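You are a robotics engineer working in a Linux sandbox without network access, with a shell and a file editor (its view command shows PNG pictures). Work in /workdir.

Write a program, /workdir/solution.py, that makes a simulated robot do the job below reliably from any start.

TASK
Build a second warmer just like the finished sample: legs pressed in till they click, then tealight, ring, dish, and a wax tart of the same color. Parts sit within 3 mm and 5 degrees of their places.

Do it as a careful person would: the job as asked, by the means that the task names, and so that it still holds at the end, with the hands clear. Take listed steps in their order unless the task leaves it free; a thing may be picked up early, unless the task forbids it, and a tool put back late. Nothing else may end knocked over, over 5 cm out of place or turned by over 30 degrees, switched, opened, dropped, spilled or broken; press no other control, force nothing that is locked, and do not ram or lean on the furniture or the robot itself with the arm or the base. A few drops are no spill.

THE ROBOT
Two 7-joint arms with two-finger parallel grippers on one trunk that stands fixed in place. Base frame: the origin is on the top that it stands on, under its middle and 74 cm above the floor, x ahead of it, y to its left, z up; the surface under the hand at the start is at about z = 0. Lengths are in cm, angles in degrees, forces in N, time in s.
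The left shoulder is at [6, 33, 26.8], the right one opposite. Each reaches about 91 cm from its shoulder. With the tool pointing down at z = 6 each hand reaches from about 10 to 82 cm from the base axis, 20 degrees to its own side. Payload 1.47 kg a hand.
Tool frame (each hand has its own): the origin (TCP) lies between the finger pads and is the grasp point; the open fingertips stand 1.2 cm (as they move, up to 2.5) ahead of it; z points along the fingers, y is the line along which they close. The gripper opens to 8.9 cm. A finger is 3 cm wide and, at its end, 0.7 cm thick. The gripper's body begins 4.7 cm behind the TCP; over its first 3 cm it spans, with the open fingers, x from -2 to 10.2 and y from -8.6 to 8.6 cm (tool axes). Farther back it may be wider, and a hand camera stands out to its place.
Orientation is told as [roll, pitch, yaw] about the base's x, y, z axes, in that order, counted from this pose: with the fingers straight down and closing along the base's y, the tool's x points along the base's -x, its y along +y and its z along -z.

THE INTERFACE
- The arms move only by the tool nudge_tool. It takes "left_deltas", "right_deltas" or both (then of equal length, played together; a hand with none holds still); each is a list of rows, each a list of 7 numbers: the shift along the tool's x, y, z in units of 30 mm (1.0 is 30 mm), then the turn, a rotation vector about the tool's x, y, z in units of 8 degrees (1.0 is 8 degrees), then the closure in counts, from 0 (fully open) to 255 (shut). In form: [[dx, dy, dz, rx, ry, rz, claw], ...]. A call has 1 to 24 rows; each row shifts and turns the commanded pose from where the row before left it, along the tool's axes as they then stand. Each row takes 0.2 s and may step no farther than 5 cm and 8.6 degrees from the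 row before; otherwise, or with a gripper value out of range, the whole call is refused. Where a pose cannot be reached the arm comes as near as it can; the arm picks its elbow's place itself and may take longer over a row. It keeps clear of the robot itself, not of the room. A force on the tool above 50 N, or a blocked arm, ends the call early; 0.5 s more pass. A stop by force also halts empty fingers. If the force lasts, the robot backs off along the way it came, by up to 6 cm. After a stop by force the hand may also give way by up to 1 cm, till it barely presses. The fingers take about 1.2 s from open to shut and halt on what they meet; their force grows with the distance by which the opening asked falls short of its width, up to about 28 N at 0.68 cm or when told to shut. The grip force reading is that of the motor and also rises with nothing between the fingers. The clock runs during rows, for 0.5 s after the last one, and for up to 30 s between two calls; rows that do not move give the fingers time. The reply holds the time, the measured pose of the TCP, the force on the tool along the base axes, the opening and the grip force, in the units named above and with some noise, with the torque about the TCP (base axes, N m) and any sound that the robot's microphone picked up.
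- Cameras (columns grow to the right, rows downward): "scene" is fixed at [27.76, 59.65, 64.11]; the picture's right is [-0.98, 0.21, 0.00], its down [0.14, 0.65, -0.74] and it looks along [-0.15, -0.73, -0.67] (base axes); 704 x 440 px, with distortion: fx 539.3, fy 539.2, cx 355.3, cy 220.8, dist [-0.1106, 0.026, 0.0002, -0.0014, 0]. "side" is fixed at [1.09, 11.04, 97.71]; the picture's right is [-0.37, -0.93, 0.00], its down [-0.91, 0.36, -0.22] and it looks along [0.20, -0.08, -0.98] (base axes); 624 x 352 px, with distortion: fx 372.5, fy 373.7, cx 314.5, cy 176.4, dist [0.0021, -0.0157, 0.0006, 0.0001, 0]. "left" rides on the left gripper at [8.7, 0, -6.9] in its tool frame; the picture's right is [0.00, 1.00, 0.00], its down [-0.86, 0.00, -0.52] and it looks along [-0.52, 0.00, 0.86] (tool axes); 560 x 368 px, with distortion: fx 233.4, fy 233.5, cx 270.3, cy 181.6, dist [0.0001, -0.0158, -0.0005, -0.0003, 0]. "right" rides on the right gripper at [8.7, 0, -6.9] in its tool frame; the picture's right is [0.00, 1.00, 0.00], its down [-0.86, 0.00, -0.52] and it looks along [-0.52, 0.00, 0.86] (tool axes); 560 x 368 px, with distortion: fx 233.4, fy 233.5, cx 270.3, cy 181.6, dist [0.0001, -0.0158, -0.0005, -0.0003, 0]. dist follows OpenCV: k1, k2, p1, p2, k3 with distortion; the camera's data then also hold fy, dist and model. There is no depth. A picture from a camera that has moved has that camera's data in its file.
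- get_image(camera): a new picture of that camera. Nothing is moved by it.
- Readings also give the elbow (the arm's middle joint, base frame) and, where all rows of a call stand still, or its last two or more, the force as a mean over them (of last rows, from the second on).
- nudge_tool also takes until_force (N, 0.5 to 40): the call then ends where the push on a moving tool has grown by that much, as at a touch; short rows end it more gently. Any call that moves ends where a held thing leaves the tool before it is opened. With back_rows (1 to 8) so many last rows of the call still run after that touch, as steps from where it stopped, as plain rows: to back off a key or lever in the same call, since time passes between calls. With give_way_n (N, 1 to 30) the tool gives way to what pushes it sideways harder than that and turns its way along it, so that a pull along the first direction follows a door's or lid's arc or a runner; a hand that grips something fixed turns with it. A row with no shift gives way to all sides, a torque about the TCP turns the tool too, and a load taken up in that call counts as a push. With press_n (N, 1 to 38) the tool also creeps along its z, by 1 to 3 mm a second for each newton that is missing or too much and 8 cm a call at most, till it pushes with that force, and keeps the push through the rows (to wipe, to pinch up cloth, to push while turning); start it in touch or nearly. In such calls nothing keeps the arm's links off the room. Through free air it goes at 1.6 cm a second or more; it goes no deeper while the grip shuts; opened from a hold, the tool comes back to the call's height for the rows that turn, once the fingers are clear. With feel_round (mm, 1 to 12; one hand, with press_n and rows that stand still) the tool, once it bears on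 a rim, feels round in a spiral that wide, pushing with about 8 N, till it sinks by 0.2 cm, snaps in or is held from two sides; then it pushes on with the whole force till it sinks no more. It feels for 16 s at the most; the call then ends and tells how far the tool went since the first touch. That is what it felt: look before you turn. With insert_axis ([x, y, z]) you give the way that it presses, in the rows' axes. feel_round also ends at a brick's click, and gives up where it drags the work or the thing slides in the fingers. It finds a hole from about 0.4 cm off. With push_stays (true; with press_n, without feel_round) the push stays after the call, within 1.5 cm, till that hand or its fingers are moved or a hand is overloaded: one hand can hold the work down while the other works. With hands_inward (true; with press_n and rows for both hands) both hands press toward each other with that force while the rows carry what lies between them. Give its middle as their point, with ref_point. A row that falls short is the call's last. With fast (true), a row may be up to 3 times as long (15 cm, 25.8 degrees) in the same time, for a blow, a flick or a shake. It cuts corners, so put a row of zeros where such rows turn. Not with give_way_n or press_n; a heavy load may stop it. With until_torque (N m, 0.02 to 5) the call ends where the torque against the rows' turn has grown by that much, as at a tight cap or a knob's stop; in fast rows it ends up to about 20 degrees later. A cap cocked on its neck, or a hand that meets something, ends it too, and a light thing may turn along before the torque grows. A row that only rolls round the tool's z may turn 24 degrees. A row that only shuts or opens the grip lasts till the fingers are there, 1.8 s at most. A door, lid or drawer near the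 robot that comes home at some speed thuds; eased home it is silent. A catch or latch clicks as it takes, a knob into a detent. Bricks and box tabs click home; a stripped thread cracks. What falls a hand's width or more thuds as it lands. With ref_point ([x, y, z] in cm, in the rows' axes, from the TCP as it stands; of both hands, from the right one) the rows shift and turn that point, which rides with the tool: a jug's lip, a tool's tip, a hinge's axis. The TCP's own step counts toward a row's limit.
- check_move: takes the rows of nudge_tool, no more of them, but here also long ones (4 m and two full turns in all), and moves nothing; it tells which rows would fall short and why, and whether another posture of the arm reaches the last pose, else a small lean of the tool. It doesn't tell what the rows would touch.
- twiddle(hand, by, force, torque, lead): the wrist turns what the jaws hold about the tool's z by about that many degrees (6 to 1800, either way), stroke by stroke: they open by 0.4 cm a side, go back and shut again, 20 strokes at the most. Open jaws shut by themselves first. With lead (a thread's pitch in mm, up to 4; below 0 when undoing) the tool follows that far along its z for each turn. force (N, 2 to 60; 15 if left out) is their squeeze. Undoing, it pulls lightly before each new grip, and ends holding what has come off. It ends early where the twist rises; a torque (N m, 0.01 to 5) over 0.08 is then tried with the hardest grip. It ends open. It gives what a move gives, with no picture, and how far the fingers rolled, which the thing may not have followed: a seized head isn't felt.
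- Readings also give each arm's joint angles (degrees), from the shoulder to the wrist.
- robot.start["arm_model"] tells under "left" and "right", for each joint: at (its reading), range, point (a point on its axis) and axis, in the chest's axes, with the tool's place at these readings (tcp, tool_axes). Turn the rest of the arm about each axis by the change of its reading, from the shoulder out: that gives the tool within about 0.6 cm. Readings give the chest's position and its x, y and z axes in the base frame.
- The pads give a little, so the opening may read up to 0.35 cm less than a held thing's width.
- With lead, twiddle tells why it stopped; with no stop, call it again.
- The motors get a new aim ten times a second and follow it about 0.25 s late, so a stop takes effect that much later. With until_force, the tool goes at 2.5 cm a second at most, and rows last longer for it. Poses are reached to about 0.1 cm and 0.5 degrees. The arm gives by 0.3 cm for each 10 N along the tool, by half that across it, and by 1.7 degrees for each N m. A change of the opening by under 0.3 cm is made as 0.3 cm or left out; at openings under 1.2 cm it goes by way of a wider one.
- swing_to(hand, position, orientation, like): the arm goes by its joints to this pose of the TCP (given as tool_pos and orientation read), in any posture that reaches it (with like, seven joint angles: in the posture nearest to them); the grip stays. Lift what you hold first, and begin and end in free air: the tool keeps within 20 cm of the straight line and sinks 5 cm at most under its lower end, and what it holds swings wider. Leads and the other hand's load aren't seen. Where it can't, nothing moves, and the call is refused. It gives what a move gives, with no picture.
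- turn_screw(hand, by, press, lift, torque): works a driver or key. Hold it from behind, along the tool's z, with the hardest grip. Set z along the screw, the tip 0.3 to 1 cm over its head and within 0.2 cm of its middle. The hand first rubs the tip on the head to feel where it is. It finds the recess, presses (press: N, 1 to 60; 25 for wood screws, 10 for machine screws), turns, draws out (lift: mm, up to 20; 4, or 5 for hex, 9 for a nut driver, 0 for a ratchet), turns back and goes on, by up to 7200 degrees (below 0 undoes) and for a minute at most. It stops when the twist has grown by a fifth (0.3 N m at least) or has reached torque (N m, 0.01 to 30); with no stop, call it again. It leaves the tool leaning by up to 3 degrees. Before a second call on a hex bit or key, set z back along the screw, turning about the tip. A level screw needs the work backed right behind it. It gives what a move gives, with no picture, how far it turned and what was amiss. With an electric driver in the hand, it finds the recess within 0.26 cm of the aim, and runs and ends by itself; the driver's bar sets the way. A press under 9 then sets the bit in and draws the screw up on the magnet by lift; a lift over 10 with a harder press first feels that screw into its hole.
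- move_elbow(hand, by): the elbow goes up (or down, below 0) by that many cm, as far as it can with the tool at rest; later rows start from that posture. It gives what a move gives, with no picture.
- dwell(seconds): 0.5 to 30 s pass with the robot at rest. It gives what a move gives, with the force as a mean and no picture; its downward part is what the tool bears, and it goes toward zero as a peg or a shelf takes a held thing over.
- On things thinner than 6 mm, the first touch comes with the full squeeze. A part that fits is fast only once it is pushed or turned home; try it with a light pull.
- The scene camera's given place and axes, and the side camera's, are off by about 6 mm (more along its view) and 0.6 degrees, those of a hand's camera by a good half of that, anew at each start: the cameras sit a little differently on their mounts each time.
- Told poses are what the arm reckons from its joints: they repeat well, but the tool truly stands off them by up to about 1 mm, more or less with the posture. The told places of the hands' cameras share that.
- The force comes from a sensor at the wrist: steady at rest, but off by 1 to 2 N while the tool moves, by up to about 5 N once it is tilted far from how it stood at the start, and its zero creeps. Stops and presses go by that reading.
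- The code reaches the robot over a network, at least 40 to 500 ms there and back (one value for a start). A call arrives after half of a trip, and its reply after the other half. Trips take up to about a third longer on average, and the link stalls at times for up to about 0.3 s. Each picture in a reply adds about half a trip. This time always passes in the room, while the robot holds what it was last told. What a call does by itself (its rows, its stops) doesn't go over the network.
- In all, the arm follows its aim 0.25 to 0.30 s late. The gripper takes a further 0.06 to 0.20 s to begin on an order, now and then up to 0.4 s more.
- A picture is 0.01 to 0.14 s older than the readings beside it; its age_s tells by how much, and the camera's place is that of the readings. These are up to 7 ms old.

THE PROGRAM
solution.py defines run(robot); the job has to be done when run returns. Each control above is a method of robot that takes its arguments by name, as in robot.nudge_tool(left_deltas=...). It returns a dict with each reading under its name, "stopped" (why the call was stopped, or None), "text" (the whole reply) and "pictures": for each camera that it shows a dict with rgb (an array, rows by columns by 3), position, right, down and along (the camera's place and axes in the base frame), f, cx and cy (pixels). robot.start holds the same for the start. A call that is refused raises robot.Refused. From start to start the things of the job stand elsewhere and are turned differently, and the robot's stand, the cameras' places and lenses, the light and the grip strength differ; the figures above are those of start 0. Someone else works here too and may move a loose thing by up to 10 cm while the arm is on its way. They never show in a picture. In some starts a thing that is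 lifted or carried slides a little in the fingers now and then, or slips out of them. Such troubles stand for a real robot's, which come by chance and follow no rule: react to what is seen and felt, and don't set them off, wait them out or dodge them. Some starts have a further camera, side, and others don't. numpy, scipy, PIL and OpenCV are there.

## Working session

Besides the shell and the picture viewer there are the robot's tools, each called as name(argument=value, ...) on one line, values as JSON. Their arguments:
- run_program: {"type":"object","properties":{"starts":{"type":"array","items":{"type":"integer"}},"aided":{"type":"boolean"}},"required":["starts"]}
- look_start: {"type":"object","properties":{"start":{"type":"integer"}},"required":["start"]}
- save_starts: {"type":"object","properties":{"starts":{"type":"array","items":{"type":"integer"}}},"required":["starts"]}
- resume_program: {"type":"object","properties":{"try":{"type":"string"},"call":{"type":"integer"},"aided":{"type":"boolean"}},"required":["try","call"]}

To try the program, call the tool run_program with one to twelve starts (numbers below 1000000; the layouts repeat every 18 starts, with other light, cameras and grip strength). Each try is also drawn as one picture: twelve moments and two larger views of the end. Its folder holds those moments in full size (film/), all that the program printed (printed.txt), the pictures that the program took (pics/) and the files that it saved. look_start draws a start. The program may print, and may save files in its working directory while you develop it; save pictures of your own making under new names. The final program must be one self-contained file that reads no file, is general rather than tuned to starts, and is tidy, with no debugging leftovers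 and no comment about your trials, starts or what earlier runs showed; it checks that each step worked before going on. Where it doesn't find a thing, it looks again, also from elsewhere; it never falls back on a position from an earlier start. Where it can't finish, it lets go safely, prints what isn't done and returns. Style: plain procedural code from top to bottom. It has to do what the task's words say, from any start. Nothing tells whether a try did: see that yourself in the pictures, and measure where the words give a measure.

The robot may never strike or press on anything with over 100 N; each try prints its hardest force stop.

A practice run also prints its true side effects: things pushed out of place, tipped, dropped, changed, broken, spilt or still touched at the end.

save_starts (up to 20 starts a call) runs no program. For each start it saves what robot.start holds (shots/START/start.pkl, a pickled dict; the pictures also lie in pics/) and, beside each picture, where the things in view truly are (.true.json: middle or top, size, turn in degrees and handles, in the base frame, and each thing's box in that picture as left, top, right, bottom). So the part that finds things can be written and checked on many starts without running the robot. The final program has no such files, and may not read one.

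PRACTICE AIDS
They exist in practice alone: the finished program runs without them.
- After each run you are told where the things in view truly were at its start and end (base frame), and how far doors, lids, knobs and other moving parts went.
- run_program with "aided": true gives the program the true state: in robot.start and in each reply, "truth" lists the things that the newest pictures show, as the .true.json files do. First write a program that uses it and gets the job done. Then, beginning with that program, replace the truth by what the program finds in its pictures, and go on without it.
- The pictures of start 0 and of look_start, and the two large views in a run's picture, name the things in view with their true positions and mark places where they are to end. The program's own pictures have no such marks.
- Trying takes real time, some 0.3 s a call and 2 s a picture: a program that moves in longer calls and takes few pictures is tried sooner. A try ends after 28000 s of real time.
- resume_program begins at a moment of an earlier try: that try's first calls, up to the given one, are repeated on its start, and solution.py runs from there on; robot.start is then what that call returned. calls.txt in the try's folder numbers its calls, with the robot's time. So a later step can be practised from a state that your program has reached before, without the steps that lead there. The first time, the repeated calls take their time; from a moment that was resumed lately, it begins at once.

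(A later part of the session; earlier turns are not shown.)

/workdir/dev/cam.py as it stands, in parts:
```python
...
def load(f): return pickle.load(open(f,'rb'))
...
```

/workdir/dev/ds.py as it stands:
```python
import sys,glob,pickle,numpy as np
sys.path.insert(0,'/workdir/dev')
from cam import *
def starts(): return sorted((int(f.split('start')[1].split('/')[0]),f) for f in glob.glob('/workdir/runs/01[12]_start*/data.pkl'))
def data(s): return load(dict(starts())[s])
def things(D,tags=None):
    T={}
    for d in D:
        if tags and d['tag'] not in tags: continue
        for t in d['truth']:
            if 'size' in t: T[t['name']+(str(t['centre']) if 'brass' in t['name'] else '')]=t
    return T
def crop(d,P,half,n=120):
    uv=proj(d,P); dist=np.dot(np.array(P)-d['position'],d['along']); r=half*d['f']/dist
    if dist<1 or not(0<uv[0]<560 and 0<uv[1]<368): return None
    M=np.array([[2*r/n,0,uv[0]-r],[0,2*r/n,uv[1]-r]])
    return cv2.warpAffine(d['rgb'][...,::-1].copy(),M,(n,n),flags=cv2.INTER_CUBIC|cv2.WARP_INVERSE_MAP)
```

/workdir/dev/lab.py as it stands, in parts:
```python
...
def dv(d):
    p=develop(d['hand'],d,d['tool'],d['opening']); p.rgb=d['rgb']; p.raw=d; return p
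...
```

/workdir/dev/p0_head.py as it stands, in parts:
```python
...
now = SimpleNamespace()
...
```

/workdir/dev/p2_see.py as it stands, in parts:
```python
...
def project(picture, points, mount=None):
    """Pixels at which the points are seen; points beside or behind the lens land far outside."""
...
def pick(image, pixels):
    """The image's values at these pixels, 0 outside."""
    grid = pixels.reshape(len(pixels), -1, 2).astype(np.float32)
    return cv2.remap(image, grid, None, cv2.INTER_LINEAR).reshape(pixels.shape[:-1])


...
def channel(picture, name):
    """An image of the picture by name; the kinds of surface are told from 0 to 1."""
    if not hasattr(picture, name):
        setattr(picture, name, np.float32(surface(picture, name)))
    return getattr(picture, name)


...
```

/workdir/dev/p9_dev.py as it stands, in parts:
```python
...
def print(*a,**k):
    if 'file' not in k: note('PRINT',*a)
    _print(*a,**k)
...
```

```bash
cd /workdir; f(){ sed 's/ tilt 0 yaw.*//' | cut -c1-170; }; grep -A22 -m1 "PRINT" runs/017_start0/log.txt >/dev/null; T=$(grep -m1 PRINT runs/017_start0/log.txt | cut -d' ' -f1); awk -v T=$T '$1>T-9 && $1<T+1' runs/017_start0/moves.txt | cut -c1-250; echo; cat runs/017_start2/log.txt | f | tail -n +9
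```

```text
297.0 right 1 {} [33.27, -14.62, 12.36] [0.2, -0.2, -150.1] F [-0.1, 0.3, 0.3] w 3.96  
299.3 right 8 {} [27.89, -15.42, 15.47] [0.4, 0.3, -99.9] F [-0.3, 0.2, 0.2] w 3.96  
300.3 right 2 {} [27.88, -15.37, 10.17] [-0.3, 0.2, -100.1] F [-0.4, 0.2, 0.1] w 3.96  
303.4 right 3 {'until_force': 6} [27.87, -15.33, 5.18] [0.2, 0.2, -100.1] F [-0.2, 0.2, 0.2] w 3.96  
305.2 right 4 {'until_force': 4} [27.87, -15.32, 3.43] [0.2, 0.2, -100.0] F [-0.2, -0.1, 1.2] w 3.96  stopped in row 4 (right hand): the force on the tool changed by as much as was asked; the commanded pose now lies on the row's line, as far along as

154 #19 load leg 0.83 [0.05 0.01 0.03] [-1.00 0.04 0.01] in tool [0.07 -0.04 7.73] [13.19 5.16 5.25]  | err [-0.01 0.16 0.05] tilt 1 yaw 5
154 #19 work 0.92 [16.30 3.44 -0.06] 152.37  | err [-0.10 0.14 -0.06]
160 #19 feed 0 0 left 0.22 F [0.2, -0.2, 0.1] False 
160 #19 press [0.00 0.00 0.00] F [0.00 0.00 0.00] [0.00 0.00 0.00] None 
162 #19 press [-0.01 0.02 0.00] F [-0.50 -0.90 2.70] [0.00 -0.10 0.00] None 
162 #19 press [-0.02 0.07 -0.03] F [-0.70 -3.00 8.30] [0.00 -0.30 0.00] None 
163 #19 press [-0.01 0.07 -0.04] F [-1.10 -2.50 12.80] [0.10 0.00 0.00] None 
164 #19 press [0.00 0.05 -0.04] F [-1.00 -1.90 14.70] [0.10 0.10 -0.00] None 
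165 #19 press [-0.05 0.09 -0.08] F [-1.00 -1.80 19.30] [0.10 0.30 -0.00] None 
166 #19 press [-0.04 0.07 -0.09] F [-1.60 -1.30 20.70] [0.30 0.50 -0.11] None 
167 #19 press [-0.09 0.00 -0.37] F [-2.10 -1.30 20.10] [-0.20 0.10 -0.20] snap 
168 #19 eased [-0.06 0.02 -0.37] F [-0.10 1.20 0.30] 
178 #20 recognize leg 0.94 [41.16 18.70 1.30]  | err [0.06 0.10 -0.00]
178 #20 grip leg right cost 0.31 yaw -105.00 lean 0.00 direct True 
183 #21 pregrasp leg 0.93 [41.15 18.69 1.30]  | err [0.05 0.09 0.00]
197 #22 load leg 0.92 [-0.03 0.01 0.07] [0.24 0.02 -0.00] in tool [0.04 -0.05 7.62] [16.33 -0.12 5.17]  | err [-0.07 0.08 0.07]
197 #22 work 0.92 [16.28 3.40 -0.02] 152.16  | err [-0.12 0.10 -0.02]
204 #22 feed 0 0 left 0.22 F [0.0, -0.3, 0.5] False 
204 #22 press [0.00 0.00 0.00] F [0.00 0.00 0.00] [0.00 0.00 0.00] None 
205 #22 press [0.00 0.03 0.00] F [-0.30 -0.60 2.20] [0.00 0.00 0.00] None 
206 #22 press [-0.02 0.08 -0.03] F [-0.20 -1.60 7.30] [-0.10 -0.00 -0.00] None 
207 #22 press [-0.02 0.08 -0.03] F [0.00 -1.80 11.80] [-0.10 0.10 0.00] None 
208 #22 press [0.01 0.05 -0.04] F [-1.00 -0.70 13.60] [0.10 0.40 -0.00] None 
208 #22 press [0.03 0.08 -0.05] F [-1.80 -2.10 18.70] [0.10 0.30 -0.00] None 
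210 #22 press [0.03 0.02 -0.15] F [-0.80 -2.40 20.10] [0.10 0.10 -0.10] snap 
210 #22 eased [0.03 0.02 -0.15] F [0.20 1.10 -0.70] 
219 #23 recognize leg 0.93 [41.37 13.72 1.30]  | err [-0.03 0.12 -0.00]
219 #23 grip leg right cost 0.73 yaw -75.00 lean 0.00 direct True 
224 #24 pregrasp leg 0.92 [41.37 13.75 1.30]  | err [-0.03 0.15 0.00]
238 #25 load leg 0.83 [-0.01 0.02 0.06] [-0.60 -0.12 0.00] in tool [0.02 -0.06 7.66] [19.33 5.30 5.09]  | err [0.03 0.10 0.09]
238 #25 work 0.85 [16.39 3.46 -0.01] 151.91  | err [-0.01 0.16 -0.01]
245 #25 feed 0 0 left 0.19 F [-0.5, -0.4, 0.8] False 
245 #25 press [0.00 0.00 0.00] F [0.00 0.00 0.00] [0.00 0.00 0.00] None 
246 #25 press [0.01 0.03 -0.01] F [0.10 -1.40 3.10] [-0.10 -0.10 0.10] None 
247 #25 press [0.01 0.04 -0.02] F [-0.30 -2.60 9.10] [-0.20 -0.20 0.00] None 
248 #25 press [0.07 0.08 -0.01] F [-0.40 -3.90 15.10] [-0.10 -0.10 0.00] None 
249 #25 press [0.08 0.07 -0.01] F [0.20 -3.40 16.70] [0.10 0.20 0.10] None 
250 #25 press [0.11 0.11 -0.05] F [1.40 -3.70 21.50] [0.10 0.30 0.20] None 
251 #25 press [0.08 0.03 -0.19] F [2.00 -1.90 21.60] [0.20 0.40 -0.20] snap 
252 #25 eased [-0.01 0.00 -0.19] F [-0.10 -1.00 1.40] 
261 #26 recognize tealight 0.88 [22.62 36.33 0.00]  | err [0.02 0.13 -0.05]
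261 #26 grip tealight right cost 11.60 yaw -30.00 lean 15.00 direct False 
275 #27 pregrasp tealight 0.91 [22.63 36.30 0.00]  | err [0.03 0.10 -0.05]
304 #28 recognize tealight 0.83 [30.07 0.18 0.00]  | err [0.07 0.18 -0.05]
304 #28 grip tealight right cost 0.58 yaw -135.00 lean 0.00 direct True 
309 #29 pregrasp tealight 0.78 [30.04 0.12 0.00]  | err [0.04 0.12 -0.05]
322 #30 load tealight 0.66 [-0.03 -0.06 -0.05] [0.00 0.00 0.00] in tool [-0.50 0.00 3.43] [16.38 3.43 13.08]  | err [0.08 0.03 -0.07]
322 #30 work 0.94 [16.40 3.44 0.03] 152.07  | err [0.00 0.14 0.03]
333 #30 set tealight left 0.29 above seat 0.14 F [-0.2, -0.5, 0.0] 
341 #31 work 0.86 [16.42 3.45 0.04] 152.03  | err [0.02 0.15 0.04]
341 #31 seated tealight 0.85 [-0.04 0.03 -0.14] [0.59 1.53 -0.00] [16.38 3.47 1.55]  | err [0.08 0.17 -0.10]
348 #32 recognize ring 0.97 [37.19 -13.04 -0.04]  | err [0.09 0.06 -0.04]
348 #32 grip ring right cost 0.14 yaw -142.06 lean 0.04 direct True 
352 #33 pregrasp ring 0.94 [37.19 -13.05 -0.01]  | err [0.09 0.05 -0.01]
366 #34 load ring 0.72 [-0.02 -0.04 0.01] [-0.10 0.02 -0.09] in tool [0.00 -3.31 2.59] [16.41 3.45 19.07]  | err [0.01 0.05 -0.03]
366 #34 work 0.91 [16.41 3.48 -0.01] 151.99  | err [0.01 0.18 -0.01]
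375 #34 set ring left 0.17 above seat 0.01 F [-0.4, -0.9, 0.4] 
382 #35 work 0.61 [16.40 3.49 0.03] 152.12  | err [0.00 0.19 0.03]
382 #35 seated ring 0.76 [0.01 -0.01 -0.06] [0.64 0.06 -0.01] [16.41 3.48 9.57]  | err [0.01 0.08 -0.03]
387 #36 recognize dish 0.81 [8.46 -15.12 0.00]  | err [0.06 0.18 0.00]
395 #36 grip dish left cost 4.81 yaw -150.00 lean 15.00 direct True 
407 #37 pregrasp dish 0.84 [8.52 -15.31 0.00]  | err [0.12 -0.01 0.00]
423 #38 load dish 0.79 [-0.12 0.07 -0.13] [0.00 0.00 0.00] in tool [0.93 0.13 3.72] [16.25 3.55 17.21]  | err [-0.05 0.15 -0.09]
423 #38 work 0.75 [16.35 3.40 -0.03] 151.36  | err [-0.05 0.10 -0.03]
431 #38 set dish left 0.33 above seat 0.17 F [0.1, -0.7, 1.3] 
440 #39 work 0.81 [16.42 3.37 -0.10] 151.57  | err [0.02 0.07 -0.10]
440 #39 seated dish 0.96 [0.04 -0.04 -0.08] [-0.29 -0.28 -0.00] [16.46 3.33 8.62]  | err [0.06 0.13 -0.18]
444 #40 recognize tart 0.82 [29.21 20.92 0.00]  | err [-0.09 0.02 -0.05]
444 #40 grip tart left cost 0.37 yaw -210.00 lean 0.00 direct True 
449 #41 pregrasp tart 0.80 [29.17 20.88 0.00]  | err [-0.13 -0.02 -0.05]
462 #42 load tart 0.83 [-0.08 0.05 -0.14] [0.00 0.00 0.00] in tool [-0.10 0.17 3.42] [16.36 3.43 16.01]  | err [-0.14 0.13 -0.14]
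462 #42 work 0.73 [16.38 3.41 -0.27] 151.32  | err [-0.02 0.11 -0.27]
469 #42 set tart left 0.10 above seat 1.29 F [0.2, -0.7, 0.7] 
476 #43 work 0.85 [16.49 3.36 -0.19] 150.77  | err [0.09 0.06 -0.19]
476 #43 seated tart 0.89 [0.04 0.01 -0.06] [-0.81 -1.46 -0.00] [16.53 3.37 9.05]  | err [-0.07 0.17 -0.30]
476 #43 PRINT The warmer is built. 
484 #43 cpu 18.74 
```

```bash
cd /workdir; cat >> dev/lab.py <<'E'
import pickle
def shots(run): return pickle.load(open(f'/workdir/runs/{run}/data.pkl','rb'))
def state(d):
    now.mount[d['hand']]=d['mount']; now.base=d['base']; now.filled=d['filled']; now.placed=d['placed']
    if d['wax'] is not None: now.wax=d['wax']
    return dv(d)
def grey(a): return cv2.cvtColor(np.uint8(np.clip(a,0,1)*255),cv2.COLOR_GRAY2BGR)
E
cat > /tmp/a.py <<'E'
import sys; sys.path.insert(0,'/workdir/dev')
from lab import *
out=[]
for run,i in (('017_start0',30),('017_start2',32)):
    p=state(shots(run)[i])
    out.append(np.hstack([p.rgb[...,::-1],grey(channel(p,'wood'))]))
    if i==30:
        for name,pt in (('rest',(26.2,-17,1.0)),('table',(30,-24,0))):
            px=project(p,np.array([pt],float)); print(name,px,pick(p.light,px),pick(p.blue/p.light,px),pick(p.rose/p.light,px))
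cv2.imwrite('/tmp/o.png',np.vstack(out))
E
python3 /tmp/a.py
```

```text
rest [[255.67 220.38]] [1.07] [-0.11] [-0.]
table [[329.85 215.35]] [0.42] [-0.09] [-0.04]
```

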